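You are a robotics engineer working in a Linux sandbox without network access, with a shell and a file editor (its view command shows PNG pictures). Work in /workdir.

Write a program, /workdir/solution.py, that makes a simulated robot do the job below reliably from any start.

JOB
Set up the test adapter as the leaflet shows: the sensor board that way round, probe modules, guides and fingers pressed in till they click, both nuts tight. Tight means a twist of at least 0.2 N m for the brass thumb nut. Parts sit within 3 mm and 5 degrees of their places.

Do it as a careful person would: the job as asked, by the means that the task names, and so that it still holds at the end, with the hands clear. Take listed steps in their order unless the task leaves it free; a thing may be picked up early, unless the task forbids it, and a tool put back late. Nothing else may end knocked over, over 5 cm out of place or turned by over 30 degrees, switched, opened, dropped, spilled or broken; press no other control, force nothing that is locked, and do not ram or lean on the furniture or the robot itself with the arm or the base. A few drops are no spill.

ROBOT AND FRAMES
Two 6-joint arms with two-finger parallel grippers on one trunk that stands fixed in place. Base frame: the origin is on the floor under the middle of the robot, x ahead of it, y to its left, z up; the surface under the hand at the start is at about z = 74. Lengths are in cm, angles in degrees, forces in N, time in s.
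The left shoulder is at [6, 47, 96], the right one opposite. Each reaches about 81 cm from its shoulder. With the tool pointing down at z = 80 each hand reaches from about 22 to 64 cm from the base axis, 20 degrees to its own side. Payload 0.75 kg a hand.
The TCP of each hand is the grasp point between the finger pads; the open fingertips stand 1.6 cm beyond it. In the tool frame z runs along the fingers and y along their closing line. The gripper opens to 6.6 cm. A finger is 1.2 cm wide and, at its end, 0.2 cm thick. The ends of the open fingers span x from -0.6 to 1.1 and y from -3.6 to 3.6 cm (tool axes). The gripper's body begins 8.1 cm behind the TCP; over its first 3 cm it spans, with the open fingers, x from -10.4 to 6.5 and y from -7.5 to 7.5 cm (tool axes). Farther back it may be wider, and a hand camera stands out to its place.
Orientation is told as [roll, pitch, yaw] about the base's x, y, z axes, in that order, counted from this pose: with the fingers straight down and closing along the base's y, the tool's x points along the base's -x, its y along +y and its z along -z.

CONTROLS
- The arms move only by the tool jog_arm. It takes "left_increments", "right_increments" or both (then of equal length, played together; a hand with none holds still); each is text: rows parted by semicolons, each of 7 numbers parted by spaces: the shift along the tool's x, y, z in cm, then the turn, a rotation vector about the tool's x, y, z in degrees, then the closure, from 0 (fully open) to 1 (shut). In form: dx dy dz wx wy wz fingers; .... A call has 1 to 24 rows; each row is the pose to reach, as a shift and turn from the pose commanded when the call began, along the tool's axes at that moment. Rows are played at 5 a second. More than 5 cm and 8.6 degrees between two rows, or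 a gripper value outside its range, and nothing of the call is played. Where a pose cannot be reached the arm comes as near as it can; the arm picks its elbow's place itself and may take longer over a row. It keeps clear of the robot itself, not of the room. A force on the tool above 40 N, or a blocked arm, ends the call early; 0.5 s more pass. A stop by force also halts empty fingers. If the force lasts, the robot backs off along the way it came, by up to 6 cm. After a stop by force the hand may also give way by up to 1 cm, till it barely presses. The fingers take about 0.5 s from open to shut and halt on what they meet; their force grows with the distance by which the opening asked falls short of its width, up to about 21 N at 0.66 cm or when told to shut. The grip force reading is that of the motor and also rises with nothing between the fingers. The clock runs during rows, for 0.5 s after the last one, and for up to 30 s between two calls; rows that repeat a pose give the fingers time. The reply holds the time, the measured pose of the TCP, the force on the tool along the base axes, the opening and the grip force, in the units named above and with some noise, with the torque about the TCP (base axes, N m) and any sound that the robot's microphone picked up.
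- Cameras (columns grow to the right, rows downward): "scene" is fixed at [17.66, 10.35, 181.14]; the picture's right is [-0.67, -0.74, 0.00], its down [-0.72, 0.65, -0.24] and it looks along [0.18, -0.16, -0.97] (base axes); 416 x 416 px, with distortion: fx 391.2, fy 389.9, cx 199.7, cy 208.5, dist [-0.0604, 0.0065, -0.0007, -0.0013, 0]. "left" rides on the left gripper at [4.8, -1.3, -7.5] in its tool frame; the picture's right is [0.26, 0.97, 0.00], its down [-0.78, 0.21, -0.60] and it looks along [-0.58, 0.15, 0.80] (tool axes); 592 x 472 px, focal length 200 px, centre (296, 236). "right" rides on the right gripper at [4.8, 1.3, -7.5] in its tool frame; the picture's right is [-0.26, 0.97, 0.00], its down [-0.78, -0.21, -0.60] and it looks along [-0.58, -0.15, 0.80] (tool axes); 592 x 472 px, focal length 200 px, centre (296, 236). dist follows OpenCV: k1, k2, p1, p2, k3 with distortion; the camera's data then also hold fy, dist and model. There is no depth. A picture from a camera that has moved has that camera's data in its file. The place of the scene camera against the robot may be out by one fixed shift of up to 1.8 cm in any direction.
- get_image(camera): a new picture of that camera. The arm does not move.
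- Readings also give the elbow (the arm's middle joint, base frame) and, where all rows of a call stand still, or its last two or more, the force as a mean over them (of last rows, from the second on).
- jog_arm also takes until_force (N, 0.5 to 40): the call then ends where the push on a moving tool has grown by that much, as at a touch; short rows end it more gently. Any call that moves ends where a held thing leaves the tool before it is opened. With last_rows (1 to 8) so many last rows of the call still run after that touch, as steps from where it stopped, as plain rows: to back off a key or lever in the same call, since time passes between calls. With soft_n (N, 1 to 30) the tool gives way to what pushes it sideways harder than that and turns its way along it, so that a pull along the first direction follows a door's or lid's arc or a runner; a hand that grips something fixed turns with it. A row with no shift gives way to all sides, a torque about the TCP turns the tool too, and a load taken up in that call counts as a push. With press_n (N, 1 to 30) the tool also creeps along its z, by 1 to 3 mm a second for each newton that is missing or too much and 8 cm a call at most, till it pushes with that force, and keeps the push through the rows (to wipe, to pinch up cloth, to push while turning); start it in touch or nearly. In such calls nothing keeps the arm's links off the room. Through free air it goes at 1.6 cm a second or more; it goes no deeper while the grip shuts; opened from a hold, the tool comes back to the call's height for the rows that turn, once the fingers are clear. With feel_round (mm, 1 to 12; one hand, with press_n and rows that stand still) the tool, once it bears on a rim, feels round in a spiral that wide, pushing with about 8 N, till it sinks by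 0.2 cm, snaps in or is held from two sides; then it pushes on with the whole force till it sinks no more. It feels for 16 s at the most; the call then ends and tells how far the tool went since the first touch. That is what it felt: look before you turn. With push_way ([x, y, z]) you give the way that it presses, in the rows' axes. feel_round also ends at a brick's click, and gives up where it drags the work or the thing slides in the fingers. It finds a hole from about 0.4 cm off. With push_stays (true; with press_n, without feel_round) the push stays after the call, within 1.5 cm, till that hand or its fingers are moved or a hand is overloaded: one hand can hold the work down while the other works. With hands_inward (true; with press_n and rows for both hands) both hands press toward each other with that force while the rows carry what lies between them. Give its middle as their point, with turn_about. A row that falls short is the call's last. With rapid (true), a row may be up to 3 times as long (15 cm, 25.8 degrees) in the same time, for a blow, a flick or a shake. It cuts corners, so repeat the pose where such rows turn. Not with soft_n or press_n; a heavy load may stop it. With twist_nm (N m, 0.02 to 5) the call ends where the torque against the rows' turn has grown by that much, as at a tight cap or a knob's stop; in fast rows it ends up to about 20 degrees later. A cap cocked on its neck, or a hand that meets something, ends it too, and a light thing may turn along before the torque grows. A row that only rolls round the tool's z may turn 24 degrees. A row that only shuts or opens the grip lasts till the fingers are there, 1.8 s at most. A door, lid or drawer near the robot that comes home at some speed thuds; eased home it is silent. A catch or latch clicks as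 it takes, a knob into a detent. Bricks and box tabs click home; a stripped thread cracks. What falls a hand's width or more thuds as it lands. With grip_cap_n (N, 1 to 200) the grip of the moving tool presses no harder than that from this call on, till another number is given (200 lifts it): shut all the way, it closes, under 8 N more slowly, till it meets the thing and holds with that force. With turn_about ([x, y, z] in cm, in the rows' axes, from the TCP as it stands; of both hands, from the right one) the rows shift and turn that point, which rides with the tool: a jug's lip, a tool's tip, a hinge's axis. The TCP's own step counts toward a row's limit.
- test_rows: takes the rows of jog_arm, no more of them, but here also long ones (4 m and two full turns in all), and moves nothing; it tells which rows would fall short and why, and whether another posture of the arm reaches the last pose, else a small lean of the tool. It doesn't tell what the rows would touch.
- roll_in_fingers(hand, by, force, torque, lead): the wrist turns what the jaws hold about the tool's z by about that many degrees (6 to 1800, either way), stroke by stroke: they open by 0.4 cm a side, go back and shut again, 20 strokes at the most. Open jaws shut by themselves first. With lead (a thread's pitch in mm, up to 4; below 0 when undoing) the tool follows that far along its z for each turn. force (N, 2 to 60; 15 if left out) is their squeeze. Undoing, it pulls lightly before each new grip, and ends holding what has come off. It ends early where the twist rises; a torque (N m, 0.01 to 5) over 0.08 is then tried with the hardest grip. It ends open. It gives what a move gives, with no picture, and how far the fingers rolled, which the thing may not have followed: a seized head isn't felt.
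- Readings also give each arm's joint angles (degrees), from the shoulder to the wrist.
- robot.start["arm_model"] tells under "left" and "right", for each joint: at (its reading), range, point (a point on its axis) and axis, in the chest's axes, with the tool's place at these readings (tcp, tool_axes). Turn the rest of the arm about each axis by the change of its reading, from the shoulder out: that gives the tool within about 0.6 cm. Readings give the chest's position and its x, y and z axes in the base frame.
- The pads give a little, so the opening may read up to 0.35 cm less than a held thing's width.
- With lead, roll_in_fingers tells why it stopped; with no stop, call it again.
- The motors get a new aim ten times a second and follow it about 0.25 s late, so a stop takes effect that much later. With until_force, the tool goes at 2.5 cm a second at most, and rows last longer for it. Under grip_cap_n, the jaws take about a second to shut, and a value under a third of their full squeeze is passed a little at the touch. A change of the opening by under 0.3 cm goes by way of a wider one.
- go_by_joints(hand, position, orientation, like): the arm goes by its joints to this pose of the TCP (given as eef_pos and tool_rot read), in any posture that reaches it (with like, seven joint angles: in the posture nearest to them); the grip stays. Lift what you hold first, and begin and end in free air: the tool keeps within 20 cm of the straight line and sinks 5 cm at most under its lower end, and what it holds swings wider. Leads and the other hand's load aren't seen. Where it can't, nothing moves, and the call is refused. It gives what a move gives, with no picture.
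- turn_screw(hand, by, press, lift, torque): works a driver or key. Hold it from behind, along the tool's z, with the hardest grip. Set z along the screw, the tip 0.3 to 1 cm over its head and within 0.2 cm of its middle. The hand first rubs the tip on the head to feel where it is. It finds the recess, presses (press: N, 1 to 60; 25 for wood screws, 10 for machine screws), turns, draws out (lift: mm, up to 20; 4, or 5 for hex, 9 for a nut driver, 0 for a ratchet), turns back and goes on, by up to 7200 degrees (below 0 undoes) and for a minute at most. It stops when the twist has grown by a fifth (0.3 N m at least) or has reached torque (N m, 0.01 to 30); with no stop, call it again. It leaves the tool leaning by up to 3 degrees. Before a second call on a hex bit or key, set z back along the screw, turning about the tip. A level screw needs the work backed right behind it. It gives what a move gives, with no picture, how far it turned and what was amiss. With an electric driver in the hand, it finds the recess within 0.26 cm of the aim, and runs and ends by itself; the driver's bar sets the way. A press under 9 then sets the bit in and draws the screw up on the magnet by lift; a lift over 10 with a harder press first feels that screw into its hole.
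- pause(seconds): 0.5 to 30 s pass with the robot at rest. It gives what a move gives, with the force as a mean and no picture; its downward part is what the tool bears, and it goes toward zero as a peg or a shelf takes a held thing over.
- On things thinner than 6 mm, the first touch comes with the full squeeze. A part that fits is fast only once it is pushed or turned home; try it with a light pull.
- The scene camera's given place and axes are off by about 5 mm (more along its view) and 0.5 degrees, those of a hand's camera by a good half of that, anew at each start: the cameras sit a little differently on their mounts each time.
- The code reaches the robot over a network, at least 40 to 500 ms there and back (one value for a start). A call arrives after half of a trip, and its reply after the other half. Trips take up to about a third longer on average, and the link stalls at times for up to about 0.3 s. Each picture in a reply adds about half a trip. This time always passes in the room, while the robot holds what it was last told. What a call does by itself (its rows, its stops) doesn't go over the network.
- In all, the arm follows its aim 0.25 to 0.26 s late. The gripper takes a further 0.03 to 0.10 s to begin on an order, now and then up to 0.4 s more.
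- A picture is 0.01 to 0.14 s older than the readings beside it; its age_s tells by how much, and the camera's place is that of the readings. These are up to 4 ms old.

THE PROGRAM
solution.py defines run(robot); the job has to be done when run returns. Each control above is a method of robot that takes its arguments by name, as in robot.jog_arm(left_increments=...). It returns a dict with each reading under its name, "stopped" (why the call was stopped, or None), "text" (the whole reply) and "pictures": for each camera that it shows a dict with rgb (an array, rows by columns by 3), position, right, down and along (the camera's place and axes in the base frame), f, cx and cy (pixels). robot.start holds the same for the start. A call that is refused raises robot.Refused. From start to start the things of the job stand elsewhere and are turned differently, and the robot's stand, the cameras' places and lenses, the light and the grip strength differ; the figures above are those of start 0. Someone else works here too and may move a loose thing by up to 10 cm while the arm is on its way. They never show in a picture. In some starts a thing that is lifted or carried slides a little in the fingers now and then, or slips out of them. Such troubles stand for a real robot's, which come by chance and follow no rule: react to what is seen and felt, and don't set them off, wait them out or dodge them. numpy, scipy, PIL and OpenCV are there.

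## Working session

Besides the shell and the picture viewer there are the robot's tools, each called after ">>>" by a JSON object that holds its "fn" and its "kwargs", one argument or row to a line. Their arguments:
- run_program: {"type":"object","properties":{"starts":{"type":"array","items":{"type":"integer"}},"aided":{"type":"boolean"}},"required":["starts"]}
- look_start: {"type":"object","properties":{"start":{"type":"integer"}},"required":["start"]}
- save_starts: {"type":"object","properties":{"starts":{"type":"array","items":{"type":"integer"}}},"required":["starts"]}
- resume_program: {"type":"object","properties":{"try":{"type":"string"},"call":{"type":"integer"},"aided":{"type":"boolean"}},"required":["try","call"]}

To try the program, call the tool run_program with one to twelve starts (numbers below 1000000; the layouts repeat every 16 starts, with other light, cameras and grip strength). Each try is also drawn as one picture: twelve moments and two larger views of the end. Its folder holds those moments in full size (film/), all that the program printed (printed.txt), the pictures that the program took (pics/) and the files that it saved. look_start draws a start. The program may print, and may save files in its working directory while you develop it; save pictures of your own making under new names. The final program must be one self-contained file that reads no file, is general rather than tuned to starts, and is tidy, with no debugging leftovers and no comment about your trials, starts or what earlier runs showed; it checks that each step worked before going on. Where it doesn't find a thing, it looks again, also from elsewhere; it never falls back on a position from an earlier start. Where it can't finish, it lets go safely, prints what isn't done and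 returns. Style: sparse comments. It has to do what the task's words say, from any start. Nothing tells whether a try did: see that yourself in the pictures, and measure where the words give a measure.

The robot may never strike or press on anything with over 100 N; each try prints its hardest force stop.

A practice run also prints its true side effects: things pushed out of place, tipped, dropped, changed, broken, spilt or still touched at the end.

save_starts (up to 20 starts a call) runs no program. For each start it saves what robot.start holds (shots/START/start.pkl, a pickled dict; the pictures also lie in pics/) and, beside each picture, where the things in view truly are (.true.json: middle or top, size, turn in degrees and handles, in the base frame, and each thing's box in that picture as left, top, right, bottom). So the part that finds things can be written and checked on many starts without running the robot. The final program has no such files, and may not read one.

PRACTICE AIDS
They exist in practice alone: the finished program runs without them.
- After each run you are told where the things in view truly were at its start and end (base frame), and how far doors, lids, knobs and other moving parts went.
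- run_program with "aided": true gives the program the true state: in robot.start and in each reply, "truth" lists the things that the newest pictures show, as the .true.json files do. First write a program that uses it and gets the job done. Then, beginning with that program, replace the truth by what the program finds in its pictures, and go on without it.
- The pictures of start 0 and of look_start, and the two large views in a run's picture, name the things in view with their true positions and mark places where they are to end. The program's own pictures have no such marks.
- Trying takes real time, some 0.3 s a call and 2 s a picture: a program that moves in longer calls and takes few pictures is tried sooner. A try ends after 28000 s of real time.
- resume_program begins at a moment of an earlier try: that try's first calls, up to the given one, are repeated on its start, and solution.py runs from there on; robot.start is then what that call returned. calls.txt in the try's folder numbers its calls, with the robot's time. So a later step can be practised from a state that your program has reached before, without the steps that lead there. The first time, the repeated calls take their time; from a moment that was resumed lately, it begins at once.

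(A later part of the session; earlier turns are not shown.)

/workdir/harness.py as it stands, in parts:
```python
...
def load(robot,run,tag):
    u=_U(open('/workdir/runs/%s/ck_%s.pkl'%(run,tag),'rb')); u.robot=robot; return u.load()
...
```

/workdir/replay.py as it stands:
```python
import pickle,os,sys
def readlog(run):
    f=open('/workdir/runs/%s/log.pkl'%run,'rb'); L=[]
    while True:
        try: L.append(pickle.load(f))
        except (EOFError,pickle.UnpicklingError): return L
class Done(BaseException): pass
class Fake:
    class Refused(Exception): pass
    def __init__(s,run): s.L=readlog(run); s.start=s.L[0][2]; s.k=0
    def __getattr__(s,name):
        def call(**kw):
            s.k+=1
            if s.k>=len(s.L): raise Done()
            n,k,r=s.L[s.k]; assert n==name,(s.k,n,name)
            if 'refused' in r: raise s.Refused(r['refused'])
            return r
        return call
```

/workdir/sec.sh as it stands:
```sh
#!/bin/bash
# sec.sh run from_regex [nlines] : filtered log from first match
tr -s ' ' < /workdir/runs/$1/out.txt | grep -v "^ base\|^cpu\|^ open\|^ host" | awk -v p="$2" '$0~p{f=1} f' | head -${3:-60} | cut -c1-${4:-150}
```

```bash
cd /workdir; ./sec.sh 052_start44 "===== guide" 2000 170 | grep -v "^go\|hover\|^ cand\|spot 0.00" | cut -c1-175 | awk '!/^ spot/ || $2>1.45' | head -70; python3 - <<'E'
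import replay
for run in('052_start44','052_start45'):
    L=replay.readlog(run); last={}
    for n,(name,kw,r) in enumerate(L):
        for t in r.get('truth',[]):
            if any(w in t['name'] for w in('sensor','bridge','rest','holder')):
                c=t['centre']
                if t['name'] not in last or max(abs(a-b) for a,b in zip(c,last[t['name']]))>.5: print(run,n,t['name'],c,t['yaw'],t['tilt']); last[t['name']]=c
E
```

```text
===== guide [ 0. -6.83 2.6 ] attempt 0 call 595
plan guide direct 2.41 ('right', 90, 31)
sight guide share 0.76 n 127 tint 1.00 [ 0.24 -0.01 0.04 0.05 0. 0.1 ] #113
grip 3.09 of 3.20 [-0.02 -0.01 -0.19 -0.11 0.05 -0.28]
 held 0.65 0.65 n 35 [-0.18 0.01 -0.16 0. -0.13 -0.01] 3.09 #114
DROP guide at [ 47.78 -31.8 86.41]
 << 609 jog_arm None heard: thud
HALT dropped on purpose
===== guide [ 0. -6.83 2.6 ] attempt 1 call 610
 spot 1.51 (0, array([ 52.35, -25.26, 75.06])) #117 TRUE [44.7, -31.5, 75.7] y-68 t0 [52.0, -25.5, 75.6] y-73 t90
 spot 1.94 (2, array([ 51.91, -25.55, 75.6 ])) #118 TRUE [44.7, -31.5, 75.7] y-68 t0 [52.0, -25.5, 75.6] y-73 t90
plan guide direct 6.32 ('right', 0, -22)
sight guide share 0.79 n 27 tint 0.04 [ 0.01 -0.06 0.03 -0.7 -0.44 -1.53] #119
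HALT the guide is not where it was
===== guide [ 0. -6.83 2.6 ] attempt 2 call 629
 spot 1.63 (2, array([ 51.89, -25.56, 75.6 ])) #120 TRUE [44.7, -31.5, 75.7] y-68 t0 [52.0, -25.5, 75.6] y-73 t90
 spot 1.72 (2, array([ 51.92, -25.53, 75.6 ])) #121 TRUE [44.7, -31.5, 75.7] y-68 t0 [52.0, -25.5, 75.6] y-73 t90
 spot 1.61 (2, array([ 51.42, -25.76, 75.6 ])) #122 TRUE [44.7, -31.5, 75.7] y-68 t0 [52.0, -25.5, 75.6] y-73 t90
 spot 1.70 (2, array([ 51.91, -25.55, 75.6 ])) #123 TRUE [44.7, -31.5, 75.7] y-68 t0 [52.0, -25.5, 75.6] y-73 t90
 spot 1.72 (2, array([ 51.87, -25.68, 75.6 ])) #126 TRUE [44.7, -31.5, 75.7] y-68 t0 [52.0, -25.5, 75.6] y-73 t90
 spot 1.75 (2, array([ 51.89, -25.54, 75.6 ])) #127 TRUE [44.7, -31.5, 75.7] y-68 t0 [52.0, -25.5, 75.6] y-73 t90
plan guide direct 6.31 ('right', 0, -22)
sight guide share 0.77 n 23 tint 0.02 [ 0. -0.07 -0.07 -0.77 -0.04 -1.61] #128
HALT the guide is not where it was
===== guide [ 0. -6.83 2.6 ] attempt 3 call 661
 spot 1.66 (2, array([ 51.52, -25.71, 75.6 ])) #129 TRUE [44.7, -31.5, 75.7] y-68 t0 [52.0, -25.5, 75.6] y-73 t90
 spot 1.56 (2, array([ 51.92, -25.56, 75.6 ])) #130 TRUE [44.7, -31.5, 75.7] y-68 t0 [52.0, -25.5, 75.6] y-73 t90
 spot 1.64 (2, array([ 51.41, -25.79, 75.6 ])) #131 TRUE [44.7, -31.5, 75.7] y-68 t0 [52.0, -25.5, 75.6] y-73 t90
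 spot 1.58 (2, array([ 51.93, -25.54, 75.6 ])) #132 TRUE [44.7, -31.5, 75.7] y-68 t0 [52.0, -25.5, 75.6] y-73 t90
 spot 1.52 (2, array([ 51.86, -25.65, 75.6 ])) #135 TRUE [44.7, -31.5, 75.7] y-68 t0 [52.0, -25.5, 75.6] y-73 t90
 spot 1.60 (2, array([ 51.88, -25.54, 75.6 ])) #136 TRUE [44.7, -31.5, 75.7] y-68 t0 [52.0, -25.5, 75.6] y-73 t90
 spot 1.53 (1, array([ 42.3 , -21.7 , 75.88])) #139 TRUE [44.7, -31.5, 75.7] y-68 t0 [52.0, -25.5, 75.6] y-73 t90
 spot 1.76 (0, array([38.78, 18.92, 75.06])) #149 TRUE [44.7, -31.5, 75.7] y-68 t0 [52.0, -25.5, 75.6] y-73 t90
 spot 1.63 (0, array([38.92, 18.84, 75.05])) #150 TRUE [44.7, -31.5, 75.7] y-68 t0 [52.0, -25.5, 75.6] y-73 t90
 spot 1.70 (0, array([51.87, 24.89, 75.06])) #151 TRUE [44.7, -31.5, 75.7] y-68 t0 [52.0, -25.5, 75.6] y-73 t90
 spot 1.63 (0, array([51.83, 24.84, 75.05])) #152 TRUE [44.7, -31.5, 75.7] y-68 t0 [52.0, -25.5, 75.6] y-73 t90
salvage left 180 15 1.2000000000000004
grip 1.11 of 1.20 [ 0.16 0.13 0.05 -0.02 -0.53 0.16]
put [ 0. -0.06 0.06 -0.06 0.31 -0.25] [0.6, -2.8, 5.1]
 release 2.71 2.71
 spot 1.73 (0, array([37.61, 10.19, 75.06])) #153 TRUE [44.7, -31.5, 75.7] y-68 t0 [52.0, -25.5, 75.6] y-73 t90
 spot 1.70 (0, array([37.6 , 10.21, 75.06])) #154 TRUE [44.7, -31.5, 75.7] y-68 t0 [52.0, -25.5, 75.6] y-73 t90
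 spot 1.74 (0, array([30.73, 6.36, 75.06])) #155 TRUE [44.7, -31.5, 75.7] y-68 t0 [52.0, -25.5, 75.6] y-73 t90
 spot 1.69 (0, array([30.85, 6.19, 75.06])) #156 TRUE [44.7, -31.5, 75.7] y-68 t0 [52.0, -25.5, 75.6] y-73 t90
 spot 1.63 (0, array([37.89, 10.12, 75.06])) #157 TRUE [44.7, -31.5, 75.7] y-68 t0 [52.0, -25.5, 75.6] y-73 t90
 spot 1.65 (0, array([37.61, 10.2 , 75.05])) #158 TRUE [44.7, -31.5, 75.7] y-68 t0 [52.0, -25.5, 75.6] y-73 t90
 spot 1.66 (0, array([26.24, 13.93, 75.06])) #160 TRUE [44.7, -31.5, 75.7] y-68 t0 [52.0, -25.5, 75.6] y-73 t90
 spot 1.56 (0, array([38.01, 10.35, 75.05])) #161 TRUE [44.7, -31.5, 75.7] y-68 t0 [52.0, -25.5, 75.6] y-73 t90
 spot 1.61 (0, array([37.64, 10.22, 75.06])) #162 TRUE [44.7, -31.5, 75.7] y-68 t0 [52.0, -25.5, 75.6] y-73 t90
 spot 1.63 (0, array([33.01, 17.99, 75.06])) #163 TRUE [44.7, -31.5, 75.7] y-68 t0 [52.0, -25.5, 75.6] y-73 t90
 spot 1.65 (0, array([33.02, 17.93, 75.06])) #164 TRUE [44.7, -31.5, 75.7] y-68 t0 [52.0, -25.5, 75.6] y-73 t90
 spot 1.58 (0, array([37.9 , 10.2 , 75.05])) #167 TRUE [44.7, -31.5, 75.7] y-68 t0 [52.0, -25.5, 75.6] y-73 t90
 spot 1.62 (0, array([37.63, 10.21, 75.05])) #168 TRUE [44.7, -31.5, 75.7] y-68 t0 [52.0, -25.5, 75.6] y-73 t90
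 spot 1.55 (1, array([ 42.27, -21.75, 75.88])) #171 TRUE [44.7, -31.5, 75.7] y-68 t0 [52.0, -25.5, 75.6] y-73 t90
plan guide direct 1.82 ('right', 69.6, 31)
sight guide share 0.47 n 28 tint 1.00 [-0.16 0.61 -0. 0. -0. 0.37] #179
HALT the guide is not where it was
===== guide [ 0. -6.83 2.6 ] attempt 4 call 840
 spot 1.62 (0, array([37.6 , 10.19, 75.06])) #180 TRUE [44.7, -31.5, 75.7] y-68 t0 [52.0, -25.5, 75.6] y-73 t90
 spot 1.57 (0, array([37.59, 10.2 , 75.06])) #181 TRUE [44.7, -31.5, 75.7] y-68 t0 [52.0, -25.5, 75.6] y-73 t90
 spot 1.73 (0, array([30.74, 6.32, 75.06])) #182 TRUE [44.7, -31.5, 75.7] y-68 t0 [52.0, -25.5, 75.6] y-73 t90
 spot 1.68 (0, array([30.83, 6.19, 75.06])) #183 TRUE [44.7, -31.5, 75.7] y-68 t0 [52.0, -25.5, 75.6] y-73 t90
 spot 1.60 (0, array([31.04, 6.05, 75.06])) #184 TRUE [44.7, -31.5, 75.7] y-68 t0 [52.0, -25.5, 75.6] y-73 t90
 spot 1.63 (0, array([30.84, 6.2 , 75.06])) #185 TRUE [44.7, -31.5, 75.7] y-68 t0 [52.0, -25.5, 75.6] y-73 t90
 spot 1.64 (0, array([26.25, 13.94, 75.06])) #187 TRUE [44.7, -31.5, 75.7] y-68 t0 [52.0, -25.5, 75.6] y-73 t90
 spot 1.48 (0, array([37.62, 10.19, 75.05])) #189 TRUE [44.7, -31.5, 75.7] y-68 t0 [52.0, -25.5, 75.6] y-73 t90
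 spot 1.61 (0, array([33.51, 18.28, 75.06])) #190 TRUE [44.7, -31.5, 75.7] y-68 t0 [52.0, -25.5, 75.6] y-73 t90
 spot 1.59 (0, array([33.05, 17.89, 75.06])) #191 TRUE [44.7, -31.5, 75.7] y-68 t0 [52.0, -25.5, 75.6] y-73 t90
 spot 1.58 (0, array([30.96, 5.99, 75.06])) #194 TRUE [44.7, -31.5, 75.7] y-68 t0 [52.0, -25.5, 75.6] y-73 t90
 spot 1.64 (0, array([30.83, 6.18, 75.06])) #195 TRUE [44.7, -31.5, 75.7] y-68 t0 [52.0, -25.5, 75.6] y-73 t90
052_start44 0 green sensor board [46.4, 27.2, 76.0] -65.0 0
052_start44 0 brown bridge bar [53.6, 30.5, 75.7] -65.0 0
052_start44 745 green sensor board [46.4, 27.3, 79.2] -64.0 0
052_start44 745 brown bridge bar [53.6, 30.7, 78.8] -65.0 0
052_start44 747 green sensor board [32.2, 12.0, 78.7] -59.0 0
052_start44 747 brown bridge bar [39.0, 16.0, 78.4] -59.0 0
052_start44 750 green sensor board [32.2, 11.8, 76.9] -59.0 0
052_start44 750 brown bridge bar [39.0, 15.8, 76.6] -59.0 0
052_start44 751 green sensor board [32.2, 11.8, 76.0] -59.0 0
052_start44 751 brown bridge bar [39.0, 15.8, 75.7] -59.0 0
052_start44 938 green sensor board [33.2, 11.4, 77.4] -63.0 25
052_start44 938 brown bridge bar [38.8, 16.6, 75.7] -63.0 0
052_start44 939 green sensor board [31.2, 11.2, 77.0] -68.0 22
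052_start44 940 green sensor board [33.3, 11.7, 76.7] -64.0 18
052_start44 942 green sensor board [33.2, 12.0, 75.9] -64.0 5
052_start45 0 green sensor board [56.1, 30.0, 76.0] -94.0 0
052_start45 0 brown bridge bar [64.0, 29.5, 75.7] -94.0 0
052_start45 505 green sensor board [57.7, 29.6, 76.0] -98.0 0
052_start45 505 brown bridge bar [65.4, 29.1, 75.7] -95.0 0
052_start45 603 green sensor board [57.6, 29.8, 77.6] -97.0 8
052_start45 603 brown bridge bar [65.2, 29.3, 76.3] -94.0 8
052_start45 605 green sensor board [63.7, 14.6, 76.2] -97.0 5
052_start45 605 brown bridge bar [68.7, 19.2, 74.5] -98.0 0
```

```bash
cd /workdir; ./sec.sh 052_start45 "===== guide" 2000 170 | grep -v "^go\|hover\|^ cand\|spot 0.00" | cut -c1-165 | awk '!/^ spot/ || $2>1.68' | head -44; python3 - <<'E'
import json,glob
f=sorted(glob.glob('shots/*/pics/*scene*.true.json'))[:3]
for g in f:
    d=json.load(open(g)); d=d if isinstance(d,list) else d.get('things',d)
    print(g,[ (t['name'],t.get('centre'),t.get('size'),t.get('yaw')) for t in d if any(w in t['name'] for w in('rest','sensor','leaf','carrier','bridge'))])
E
ls runs/052_start44/s | sed -n '118,121p'; ls runs/052_start45/s | sed -n '70,90p' | tr '\n' ' '
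```

```text
===== guide [ 0. -6.83 2.6 ] attempt 0 call 330
plan guide direct 2.45 ('right', 90, 31)
sight guide share 0.80 n 139 tint 1.00 [ 0.04 0.04 -0.04 0.04 -0.03 -0.34] #66
grip 3.12 of 3.20 [ 0.05 -0.07 -0.08 -0.06 -0.4 -0.2 ]
 held 0.70 0.70 n 40 [-0.02 0.01 -0.11 0.01 -0.19 -0.02] 3.12 #67
DROP guide at [ 49.32 -30.25 86.36]
 << 344 jog_arm None heard: thud
HALT dropped on purpose
===== guide [ 0. -6.83 2.6 ] attempt 1 call 345
 spot 2.00 (1, array([ 42.37, -48.73, 74.6 ])) #73 TRUE [44.3, -32.7, 75.7] y-53 t0 [42.5, -48.9, 74.6] y-13 t90
plan guide direct 5.26 ('right', 270, -36)
 staged 0 right 270 -36 0 [ 37.8 -10. 74.6] 150
sight guide share 0.77 n 43 tint 0.22 [-0.04 -0.01 -0.05 0.65 -0.18 0.24] #74
grip 3.10 of 3.20 [-0.08 -0.2 -0.21 -0.01 -0.03 -0.14]
 held 0.72 0.72 n 40 [ 0.07 0. -0.22 -0. -0.5 0. ] 3.1 #75
 held 0.70 0.70 n 39 [ 0.06 0.01 -0.23 -0.01 -1.34 0.01] 3.1 #76
put [-0.13 0.08 0. -0.17 -0.2 0.35] [-2.7, -3.3, 5.0]
 release 4.60 4.59
plan guide direct 1.44 ('right', 69.6, 23)
sight guide share 0.88 n 55 tint 1.00 [ 0.19 0.12 -0. 0. 0. -0.28] #77
grip 3.27 of 3.39 [-0.11 -0.06 -0.09 0.01 0.31 0.16]
 held 0.67 0.67 n 39 [-0.19 0.01 -0. -0.04 -0.2 -0.08] 3.27 #78
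 held 0.61 0.61 n 35 [-0.19 0.01 0. -0. -0.08 -0. ] 3.27 #79
land (0, 0) [0.03 0.05 0.12] 5.6 [ 0.55 -0.06 -0.19]
 push 4 0 [0.01 0.04 0.01] 8.8
 push 7 0 [-0.01 -0.01 -0.04] 10.4
 push 6 4 [ 0.41 -0.66 -0.43] 5.6
HALT the guide has left the fingers
===== guide [ 0. -6.83 2.6 ] attempt 2 call 404
examine ['0.34', '0.35', '0.40', '0.46', '0.42', '0.43', '0.36', '0.37'] 17 tint 0.19 [ 0.01 0.08 0.37 -11.03 -0.21 0.45] [] #80
HALT the guide is not on its seat
===== guide [ 0. -6.83 2.6 ] attempt 3 call 407
plan guide direct inf
 staged 0 left 270 -36 0 [33.4 5. 74.6] 30
sight guide share 0.54 n 27 tint 0.47 [ 0.03 -0. -0.06 -0.01 -0.01 -0.03] #108
grip 0.00 of 3.20 [ 0.48 -0.18 0.79 -0.85 -0.97 0.54]
HALT the grip on the guide went wrong
===== guide [ 0. -6.83 2.6 ] attempt 4 call 506
plan guide direct inf
 staged 0 left 0 15 0 [42.2 5. 74.6] -30
sight guide share 0.59 n 28 tint 1.00 [-0.06 -0.14 -0. 0.01 -0. -0.65] #137
grip 1.13 of 1.20 [-0. 0.12 -0.13 0.13 0. 0.1 ]
 held 0.39 0.39 n 16 [ 0.04 -0.01 -0.11 0. -0. -0.01] 1.13 #138
 << 605 jog_arm stopped in row 13 (left hand): the held thing left the tool; the commanded pose is now the measured one stopped in row 13 (left hand): the held thing
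shots/0/pics/000_scene.true.json [('white board carrier', [38.7, 26.1, 75.8], [21.6, 5.6, 1.3], -106.0), ('green sensor board', [47.1, 23.7, 76.0], [12.4, 4.6, 1.6], -106.0), ('brown bridge bar', [54.7, 21.5, 75.7], [21.6, 3.6, 1.0], -106.0)]
shots/1/pics/000_scene.true.json [('white board carrier', [42.4, 26.4, 75.8], [21.6, 5.6, 1.3], -72.0), ('green sensor board', [50.8, 29.2, 76.0], [12.4, 4.6, 1.6], -72.0), ('brown bridge bar', [58.3, 31.7, 75.7], [21.6, 3.6, 1.0], -72.0)]
shots/10/pics/000_scene.true.json [('white board carrier', [39.8, 25.3, 75.8], [21.6, 5.6, 1.3], -84.0), ('green sensor board', [48.6, 26.2, 76.0], [12.4, 4.6, 1.6], -84.0), ('brown bridge bar', [56.4, 27.0, 75.7], [21.6, 3.6, 1.0], -84.0)]
117_spot.jpg
118_spot.jpg
119_sight.jpg
120_spot.jpg
069_spot.jpg 070_spot.jpg 071_spot.jpg 072_spot.jpg 073_spot.jpg 074_sight.jpg 075_held.jpg 076_held.jpg 077_sight.jpg 078_held.jpg 079_held.jpg 080_examine.jpg 081_spot.jpg 082_spot.jpg 083_spot.jpg 084_spot.jpg 085_spot.jpg 086_spot.jpg 087_spot.jpg 088_spot.jpg 089_spot.jpg 
```

```bash
cd /workdir; ls; wc -l src/*.py; cat exp.py
```

```text
aims.py
build.py
calib.py
collect.py
crops.py
dev.py
e1.py
e10.py
e11.py
e12.py
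e13.py
e14.py
e15.py
e2.py
e3.py
e4.py
e5.py
e6.py
e7.py
e8.py
e9.py
ed.py
exp.py
exp_mod1.py
expbase.py
fric.pkl
harness.py
kdata.pkl
kin.py
ld.py
mod.sh
mont.py
o.sh
ortho.py
pics
pics.py
probe_lib.py
refit.py
replay.py
rig0.pkl
runs
scenes.pkl
sec.sh
seen.py
shots
sm.sh
solution.py
solution_046.py
solution_dev.py
spots.py
src
src_035
src_038
src_039
src_041
src_043
src_050
src_old
start0
t1.py
t10.py
t11.py
t12.py
t13.py
t14.py
t15.py
t16.py
t17.py
t18.py
t19.py
t2.py
t20.py
t21.py
t22.py
t23.py
t24.py
t25.py
t26.py
t27.py
t28.py
t29.py
t3.py
t30.py
t31.py
t32.py
t33.py
t34.py
t35.py
t36.py
t37.py
t38.py
t39.py
t4.py
t40.py
t41.py
t42.py
t43.py
t44.py
t45.py
t46.py
t47.py
t48.py
t49.py
t5.py
t50.py
t51.py
t52.py
t6.py
t7.py
t8.py
t9.py
v
   145 src/a_geom.py
   290 src/b_vision.py
   124 src/b_wcolour.py
   341 src/c_arm.py
    83 src/d_parts.py
   277 src/e_plan.py
   326 src/f_bench.py
   257 src/g_hands.py
   395 src/h_job.py
  2238 total
ATTEMPTS=8
def run(robot):
    dropping(.5,int(abs(robot.start['right_eef_pos'][0])*1000)+7); drive(robot,go_on=True)
```

```bash
cd /workdir; cat src/f_bench.py
```

```text
# ---------------------------------------------------------- finding the parts

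WORK_AREA = ((53.0, -5.0), (28.0, 52.0))
ASIDE = frame((24, -56, 100), leaning(-25, 5))
BASE_VIEWS = (((-6.5, -10, 16), 30, 15), ((-4.5, -4, 14), 0, 35), ((-1.5, -12, 12), 80, 30))
SWEEP = ((48, -11), (48, 6), (50, -30), (66, -36), (50, 26), (34, -22), (34, -2), (34, 20), (64, 22), (45, -48))
TOPS = {TRAY: 1.2, STAND: 4.2, BASE: 0.0, CARRIER: PLATE, BOARD: 0.16, BAR: BRIDGE}
ALONE = [('mat', rim((0, 0), np.full(2, 4.0), 1.0), 4.0)]
TIPPED = np.array([0.6, 0.6, 1.0, 7.0, 12.0, 4.0])
GROUND = dict.fromkeys((CARRIER, BOARD, BAR), TABLE + 1.2)


def colour_match(view, thing, pose):
    """How well the picture shows a thing's own colour at that pose."""
    colour, points, _ = thing.rest.spots[0]
    points = apply(pose @ inv(thing.rest.pose), points)
    points = points[view.sees(view.project(points))]
    return tint(view, colour, points[None])[0] if len(points) else 0.0


class Bench:
    """Keeps track of the things on the table, looks for them, and leads the hands clear of them."""

    def __init__(self, robot):
        self.robot, self.things, self.heard, self.misses = robot, [], [], []
        self.arms = [Arm(robot, side, self.heard) for side in ('left', 'right')]
        self.hold = self.active = self.rig = self.scene = None
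        self.scene_shift = np.zeros(3)

    def every(self, kind):
        return [thing for thing in self.things if thing.kind is kind]

    def placed(self, *skip):
        skip += (self.hold.thing,) if self.hold else ()
        return [(thing.kind.shape, thing.pose) for thing in self.things
                if thing not in skip and not thing.astray and not (thing.holder and thing.holder.astray)]

    def in_view(self, *skip):
        return self.placed(*skip) + ([(self.hold.thing.kind.shape, self.hold.place)] if self.hold else [])

    def go(self, arm, T):
        """Travels to T at the lowest height that keeps the hand and its load clear."""
        if self.active not in (None, arm):
            self.go(self.active, sided(self.active.side, ASIDE))
        self.active = arm
        if arm.lost:
            arm.regain()
        room, hold = Room(self.placed()), self.hold
        parts = [TIP_CORNERS] + ([apply(hold.pose, skin(hold.thing.kind.shape)[::5])] if hold else [])
        hang = max(pose[2, 3] - apply(pose, np.vstack(parts))[:, 2].min() for pose in (arm.pose, T))

        def leeway(q):
            pose = forward(arm.side, q + arm.errors[:6])
            fingers, body = room.clearance(arm.side, pose, arm.width)
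            return min(fingers, body - 0.3, room.distance(hold.thing.kind.shape, pose @ hold.pose) if hold else 1.0)

        wanted = min(1.0, leeway(arm.q) - 0.1, leeway(arm.joints(T)) - 0.1)
        close = norm(gap(arm.pose, T)[:2]) < 3 and norm(gap(arm.pose, T)[3:]) < 20
        best = -np.inf, None
        for floor in (0.0, 81.0, 83.5, 86.0, 89.0, 94.0)[not close:]:
            path = arm.way(T, floor + hang)
            least = min(leeway((a + b) / 2) for a, b in zip(path, path[1:]))
            least = min([least] + [leeway(q) for q in path])
            best = (least, path) if least > best[0] + 0.1 else best
            if least >= wanted:
                break
        dbg('go', arm.side, T[:3, 3], 'floor', floor, 'least %.2f wanted %.2f' % (best[0], wanted), len(path))
        if best[0] < min(wanted, 0.0) - 0.2:
            raise Halt('the %s hand has no free way' % arm.side)
        arm.follow(best[1])

    def widen(self, arm, width):
        """Sets the empty fingers to that width, higher up if something is in their way."""
        room = Room(self.placed())
        clear = [room.clearance(arm.side, arm.pose, w)[0] for w in np.linspace(arm.width, width, 8)]
        if min(clear) < min(0.25, clear[0] - 0.05):
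            dbg('  widen higher', min(clear), clear[0])
            self.go(arm, shifted(arm.pose, max(88 - arm.pose[2, 3], 2) * UP))
        arm.fingers(width, 1)

    def overview(self):
        """A scene picture with both arms out of the way."""
        if self.active:
            self.go(self.active, sided(self.active.side, ASIDE))
        self.active = None
        self.scene = View(self.robot.get_image(camera='scene')['pictures']['scene'])
        self.scene.pose = shifted(self.scene.pose, self.scene_shift)
        return self.scene

    def vantage(self, place, height=21.0):
        """Takes a hand camera over that place on the table; returns the arm, or None if it is out of reach."""
        for arm in sorted(self.arms, key=lambda a: norm(sided(a.side, frame(SHOULDER))[:2, 3] - place) - 8 * (a is self.active)):
            way = unit(np.r_[place - sided(arm.side, frame(SHOULDER))[:2, 3], 0])
            for tilt in (5, 12, 19, 26, 33):
                R = leaning(np.degrees(np.arctan2(way[1], way[0])), tilt)
                eye = np.r_[place, TABLE + height] - way * height * np.tan(np.radians(tilt + 17))
                T = frame(eye - R @ arm.nominal[:3, 3], R)
                if strain(arm, T) < 2.5 and min(Room(self.placed()).clearance(arm.side, T, OPEN)) > 1.5:
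                    self.widen(arm, OPEN)
                    self.go(arm, T)
                    return arm
        return None

    def outlooks(self, places):
        for place in places:
            arm = self.vantage(np.array(place, float))
            if arm:
                yield arm, arm.look(), (place, (14, 14))

    def supports(self, kind, area):
        """The levels on which a thing may lie in that area: height, part of the area, and what carries it."""
        levels = [(z, area, None) for z in {TABLE, GROUND.get(kind, TABLE)}]
        for thing in self.things:
            if thing.kind in TOPS and not thing.astray and kind not in (TRAY, STAND):
                outline = apply(thing.pose, skin(thing.kind.shape))[:, :2]
                low = np.maximum(outline.min(0), np.subtract(*area))
                high = np.minimum(outline.max(0), np.add(*area))
                if (high > low).all():
                    levels.append((thing.pose[2, 3] + TOPS[thing.kind], ((low + high) / 2, (high - low) / 2), thing))
        return levels

    def room_for(self, view, kind, pose, support):
        """Whether a thing could lie like that: on its support, in sight, and clear of the known things."""
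        others, middle = self.placed(), apply(pose, skin(kind.shape).mean(0, keepdims=True))
        under = np.c_[middle[:, :2], apply(pose, skin(kind.shape))[:, 2].min()]
        if support and distance_to(support.kind.shape, apply(inv(support.pose), under))[0] > 0.3:
            return False
        return Room(others).distance(kind.shape, pose) > -0.35 and not any(
            norm(apply(T, skin(shape).mean(0)) - middle) < 1.25
            or shape.hides(apply(inv(T), view.pose[:3, 3]), apply(inv(T), middle), 0)[0] for shape, T in others)

    def proposals(self, view, kind, area, rests, levels):
        """Where the colours fit a thing of that kind, best first: score, rest, pose and support."""
        found = []
        for rest in rests:
            yaws = np.arange(0, max(rest.span, 1), 6 if np.ptp(skin(kind.shape)) > 10 else 15)
            for z, part, support in levels:
                found += [(score, rest, level @ rest.pose, support) for score, level in hunt(view, rest.spots, part, z, yaws, 5)
                          if score > 0.55 and self.room_for(view, kind, level @ rest.pose, support)]
        return sorted(found, key=lambda option: -option[0])

    def postures(self, view, kind, proposals):
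        """Proposals for a small thing that may have fallen: at each coloured blob, the ways to lie that match its outline."""
        eye, middle, blobs, found = view.pose[:3, 3], kind.paint[0][1].mean(0), [], []
        for score, seen, pose, support in proposals:
            ray, floor, tried = apply(pose, middle) - eye, (pose @ inv(seen.pose))[2, 3], []
            if len(blobs) > 4 or any(on is support and norm(np.cross(unit(other), ray)) < 1.5 for other, on in blobs):
                continue
            blobs.append((ray, support))
            for rest in kind.rests:
                for yaw in range(0, max(rest.span, 1), 15):
                    T = frame(floor * UP, rz(yaw)) @ rest.pose
                    at = apply(T, middle)
                    match, T = cover(view, kind.paint, shifted(T, eye + ray * (at[2] - eye[2]) / ray[2] - at), 0.9)
                    tried.append((score + 0.6 * (match - 0.55), rest, T, support))
            tried.sort(key=lambda option: -option[0])
            firsts = [next(option for option in tried if option[1] is rest) for rest in kind.rests]
            found += [option for k, option in enumerate(tried) if (k < 3 or any(option is first for first in firsts))
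                      and self.room_for(view, kind, option[2], support)]
        return sorted(found, key=lambda option: -option[0])

    def fit(self, arm, view, shape, pose, rest, own, others):
        """Fits a shape that lies near that pose; own is the doubt about it in its level frame."""
        cov = self.rig.doubt(arm, pose) + np.linalg.inv(carried(spread(own), rest.pose))
        return locate(view, shape, pose, np.linalg.inv(cov), others)

    def spot(self, arm, view, kind, area, rests, levels):
        """The thing of that kind that colours and edges bear out best in a hand camera's view: merit, rest and pose."""
        best, found = (0.0, None, None), self.proposals(view, kind, area, rests, levels)
        for score, rest, pose, _ in self.postures(view, kind, found)[:10] if len(rests) > 1 else found[:7]:
            turn = 0.01 if not rest.span else 3 if kind in TOPS else 9
            fit = self.fit(arm, view, kind.shape, pose, rest, (0.35, 0.35, 0.05, 0.5, 0.5, turn), self.placed())
            if kind in TOPS and len(levels) > 1:
                tipped = fit
                for scale in (1.0, 0.6):
                    tipped = self.fit(arm, view, kind.shape, tipped.pose, rest, scale * TIPPED, self.placed())
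                fit = tipped if tipped.share > fit.share + 0.07 else fit
            merit = score + fit.share - 0.15 * sum(r is rest and norm(gap(T, pose)[:2]) < 1.2 for r, T in self.misses)
            dbg('  cand', kind.name, kind.rests.index(rest), pose[:3, 3], 'yaw %.0f score %.2f share %.2f n %d' % (yaw_of(pose @ inv(rest.pose)), score, fit.share, fit.count))
            if fit.share > 0.35 and fit.count > 5 and merit > best[0]:
                best = merit, rest, fit.pose
        dbg('  spot %.2f' % best[0], best[1] and (kind.rests.index(best[1]), apply(best[2], skin(kind.shape).mean(0))), snap('spot', view, [(kind.shape, best[2])] if best[1] else []), truth(self.robot, kind))
        return best

    def seek(self, arm, view, kind, area, rests, levels):
        """Looks for a thing in that view, and closer if in doubt; returns a margin (over 0 if sure), its rest and pose."""
        (merit, rest, pose), least = self.spot(arm, view, kind, area, rests, levels), 1.6
        if 1.15 < merit and (merit < least or len(rests) > 1):
            arm = self.vantage(pose[:2, 3], 24.0 if kind in TOPS else 17.0)
            if arm:
                area, least = (pose[:2, 3], (2.5, 2.5)), 1.48
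                merit, rest, pose = self.spot(arm, arm.look(), kind, area, rests, [(z, area, on) for z, _, on in levels])
        return merit - least, rest, pose

    def shift(self, thing, pose):
        """Moves a thing in the record, with what it holds."""
        for other in self.things:
            if other.holder is thing:
                other.pose = pose @ inv(thing.pose) @ other.pose
        thing.pose = pose

    def find(self, thing):
        """Looks for a thing that has gone astray: near its last place first, then all over the table."""
        kind, last = thing.kind, thing.pose[:2, 3]
        around = [last + step for step in ((0, 0), (-9, 0), (0, -10), (0, 10), (7, 0))]
        distinct = kind not in TOPS and kind.rests[0].spots[0][0] in HUES
        best, sure = (-0.3 * distinct, None, None), 0.0 if distinct or kind in TOPS else 0.24
        for places in (around, sorted(SWEEP, key=lambda place: norm(place - last))):
            for arm, view, area in self.outlooks(places):
                best = max(best, self.seek(arm, view, kind, area, kind.rests, self.supports(kind, area)), key=lambda f: f[0])
                if best[0] > sure:
                    break
            margin, rest, pose = best
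            if rest and (distinct or margin > sure or places is not around):
                thing.rest, thing.astray, thing.fumbles = rest, False, thing.fumbles + 2 * (margin <= 0)
                return self.shift(thing, min((pose @ turn for turn in kind.turns[:1 if kind.round else 2]),
                                             key=lambda T: norm(between(thing.pose, T)[3:])))
        raise Halt('the %s is nowhere to be seen' % kind.name)

    def sight(self, arm, thing):
        """Measures a thing, with its holder, from close by; marks it as astray if it isn't there."""
        view, main = arm.look(), thing.holder or thing
        shape, kids = Shape().add(main.kind.shape), [other for other in self.things if other.holder is main]
        for kid in kids:
            shape.add(kid.kind.shape, apply(inv(main.pose), kid.pose[:3, 3]))
        tip, turn = (0.12 if main.rest is main.kind.rests[0] else 2.0), (2.0 if main.kind in TOPS else 6.0)
        own = 0.6, 0.6, 0.04, tip, tip, turn if main.rest.span else 0.01
        own = 0.6 * TIPPED if main.kind in TOPS and lean_of(main.pose) > 1.5 else own
        fit = self.fit(arm, view, shape, main.pose, main.rest, own, self.placed(main, *kids))
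        match = colour_match(view, thing, fit.pose @ inv(main.pose) @ thing.pose)
        dbg('sight', thing.kind.name, 'share %.2f n %d tint %.2f' % (fit.share, fit.count, match), between(main.pose, fit.pose), snap('sight', view, [(shape, fit.pose)]))
        if fit.share < (0.42 if main.kind in TOPS else 0.5) or (match < 0.2 and not kids):
            main.astray = True
            self.misses.append((main.rest, main.pose))
            raise Halt('the %s is not where it was' % main.kind.name)
        self.shift(main, fit.pose)
        if match < 0.2:
            thing.astray, thing.holder = True, None
            raise Halt('the %s is not in its holder' % thing.kind.name)

    def calibrate(self, base):
        self.rig = Rig(self.arms, base)
        for arm in self.arms:
            known, good = self.rig.learn_mount(arm, self.robot.start['pictures'][arm.side]), 0
            for place, heading, tilt in BASE_VIEWS * 2:
                T = sided(arm.side, frame(place, leaning(heading, tilt)))
                self.go(arm, shifted(T, self.rig.base()[:3, 3]))
                picture = self.robot.get_image(camera=arm.side)['pictures'][arm.side]
                known = known or self.rig.learn_mount(arm, picture)
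                good += self.rig.learn_base(arm, arm.view_of(picture), BASE.shape) is not None
                dbg('calib', arm.side, known, good, arm.errors, self.rig.state[24:])
                if good == len(BASE_VIEWS):
                    break
            if good < 2:
                raise Halt('the %s camera cannot make out the base plate' % arm.side)
        self.scene_shift = (self.rig.base()[:3, 3] - base[:3, 3]) * [1, 1, 0]
        self.scene.pose = shifted(self.scene.pose, self.scene_shift)

    def add(self, kind, pose):
        thing = Thing(kind, pose if kind.round or len(kind.turns) < 2 or abs(yaw_of(pose)) < 90 else pose @ kind.turns[1])
        self.things.append(thing)
        dbg('found', kind.name, pose[:3, 3], '%.1f' % yaw_of(thing.pose))
        return thing

    def fill(self, view, holder, places, kinds, height):
        """Shares the kinds out among a holder's places by the colours seen there."""
        spots = apply(holder.pose, places[:, None] + patch((0, 0), (1.0, 1.0), height))
        match = np.array([tint(view, kind.rests[0].spots[0][0], spots) for kind in kinds])
        for k, i in zip(*linear_sum_assignment(-match)):
            self.things.append(Thing(kinds[k], holder.pose @ frame(places[i]), holder))
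        dbg('fill', [(kinds[k].name[:3], i, '%.2f' % match[k, i]) for k, i in zip(*linear_sum_assignment(-match))])

    def survey(self):
        """Finds the base plate, calibrates the arms on it, and finds every part."""
        for arm in self.arms:
            self.go(arm, sided(arm.side, ASIDE))
        for _ in range(3):
            found = self.proposals(self.overview(), BASE, WORK_AREA, BASE.rests, [(TABLE, WORK_AREA, None)])
            if found and found[0][0] > 0.9:
                break
        if not found:
            raise Halt('the base plate is nowhere to be seen')
        base = self.add(BASE, found[0][2])
        self.calibrate(base.pose)
        base.pose = self.rig.base()
        behind = base.pose[:2, 3] + (14, 0), (8, 25)
        for score, pose in hunt(self.scene, LEAFLET.rests[0].spots, behind, TABLE, np.arange(-30, 31, 4)):
            if score > 0.7:
                self.add(LEAFLET, pose)
        missing, hints = [TRAY, STAND, CARRIER, BOARD, BAR, NUT, NUT], []
        for kind in list(missing):
            found = self.proposals(self.scene, kind, WORK_AREA, kind.rests[:1], [(GROUND.get(kind, TABLE), WORK_AREA, None)])
            dbg('scene', kind.name, ['%.2f' % f[0] for f in found])
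            if found and found[0][0] > 0.8:
                self.stock(self.scene, self.add(kind, found[0][2]))
                missing.remove(kind)
            elif found:
                hints.append(found[0][2][:2, 3])
        for kind in (SHORT_SLEEVE, TALL_SLEEVE):
            missing += 2 * [kind]
            hints += [pose[:2, 3] for _, pose in hunt(self.scene, kind.rests[0].spots + ALONE, WORK_AREA, TABLE, [0], 2)]
        dbg(snap('scene', self.scene, self.placed()), hints)
        for arm, view, area in self.outlooks(
                place for place in hints + list(SWEEP) + list(np.add(SWEEP, (4, 7)))
                if min(norm(thing.pose[:2, 3] - place) for thing in self.things) > 1.5):
            kinds = list(dict.fromkeys(missing))
            while kinds:
                searches = {kind: (arm, view, kind, area, kind.rests[:1], [(GROUND.get(kind, TABLE), area, None)]) for kind in kinds}
                merits = {kind: self.spot(*search)[0] for kind, search in searches.items()}
                best = max(merits, key=merits.get)
                margin, _, pose = self.seek(*searches[best])
                if margin > 0:
                    self.stock(view, self.add(best, pose))
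                    missing.remove(best)
                kinds = [kind for kind in kinds if merits[kind] > 1.15 and kind in missing and (margin > 0 or kind is not best)]
            if not missing:
                return
        raise Halt('not found: ' + ', '.join(kind.name for kind in missing))

    def stock(self, view, thing):
        if thing.kind is TRAY:
            self.fill(view, thing, POCKETS, 2 * [RED, BLUE, YELLOW, GUIDE], 0.9)
        if thing.kind is STAND:
            self.fill(view, thing, STANDS, [WHITE_PIN, WHITE_PIN, ORANGE_PIN], 1.2)
```

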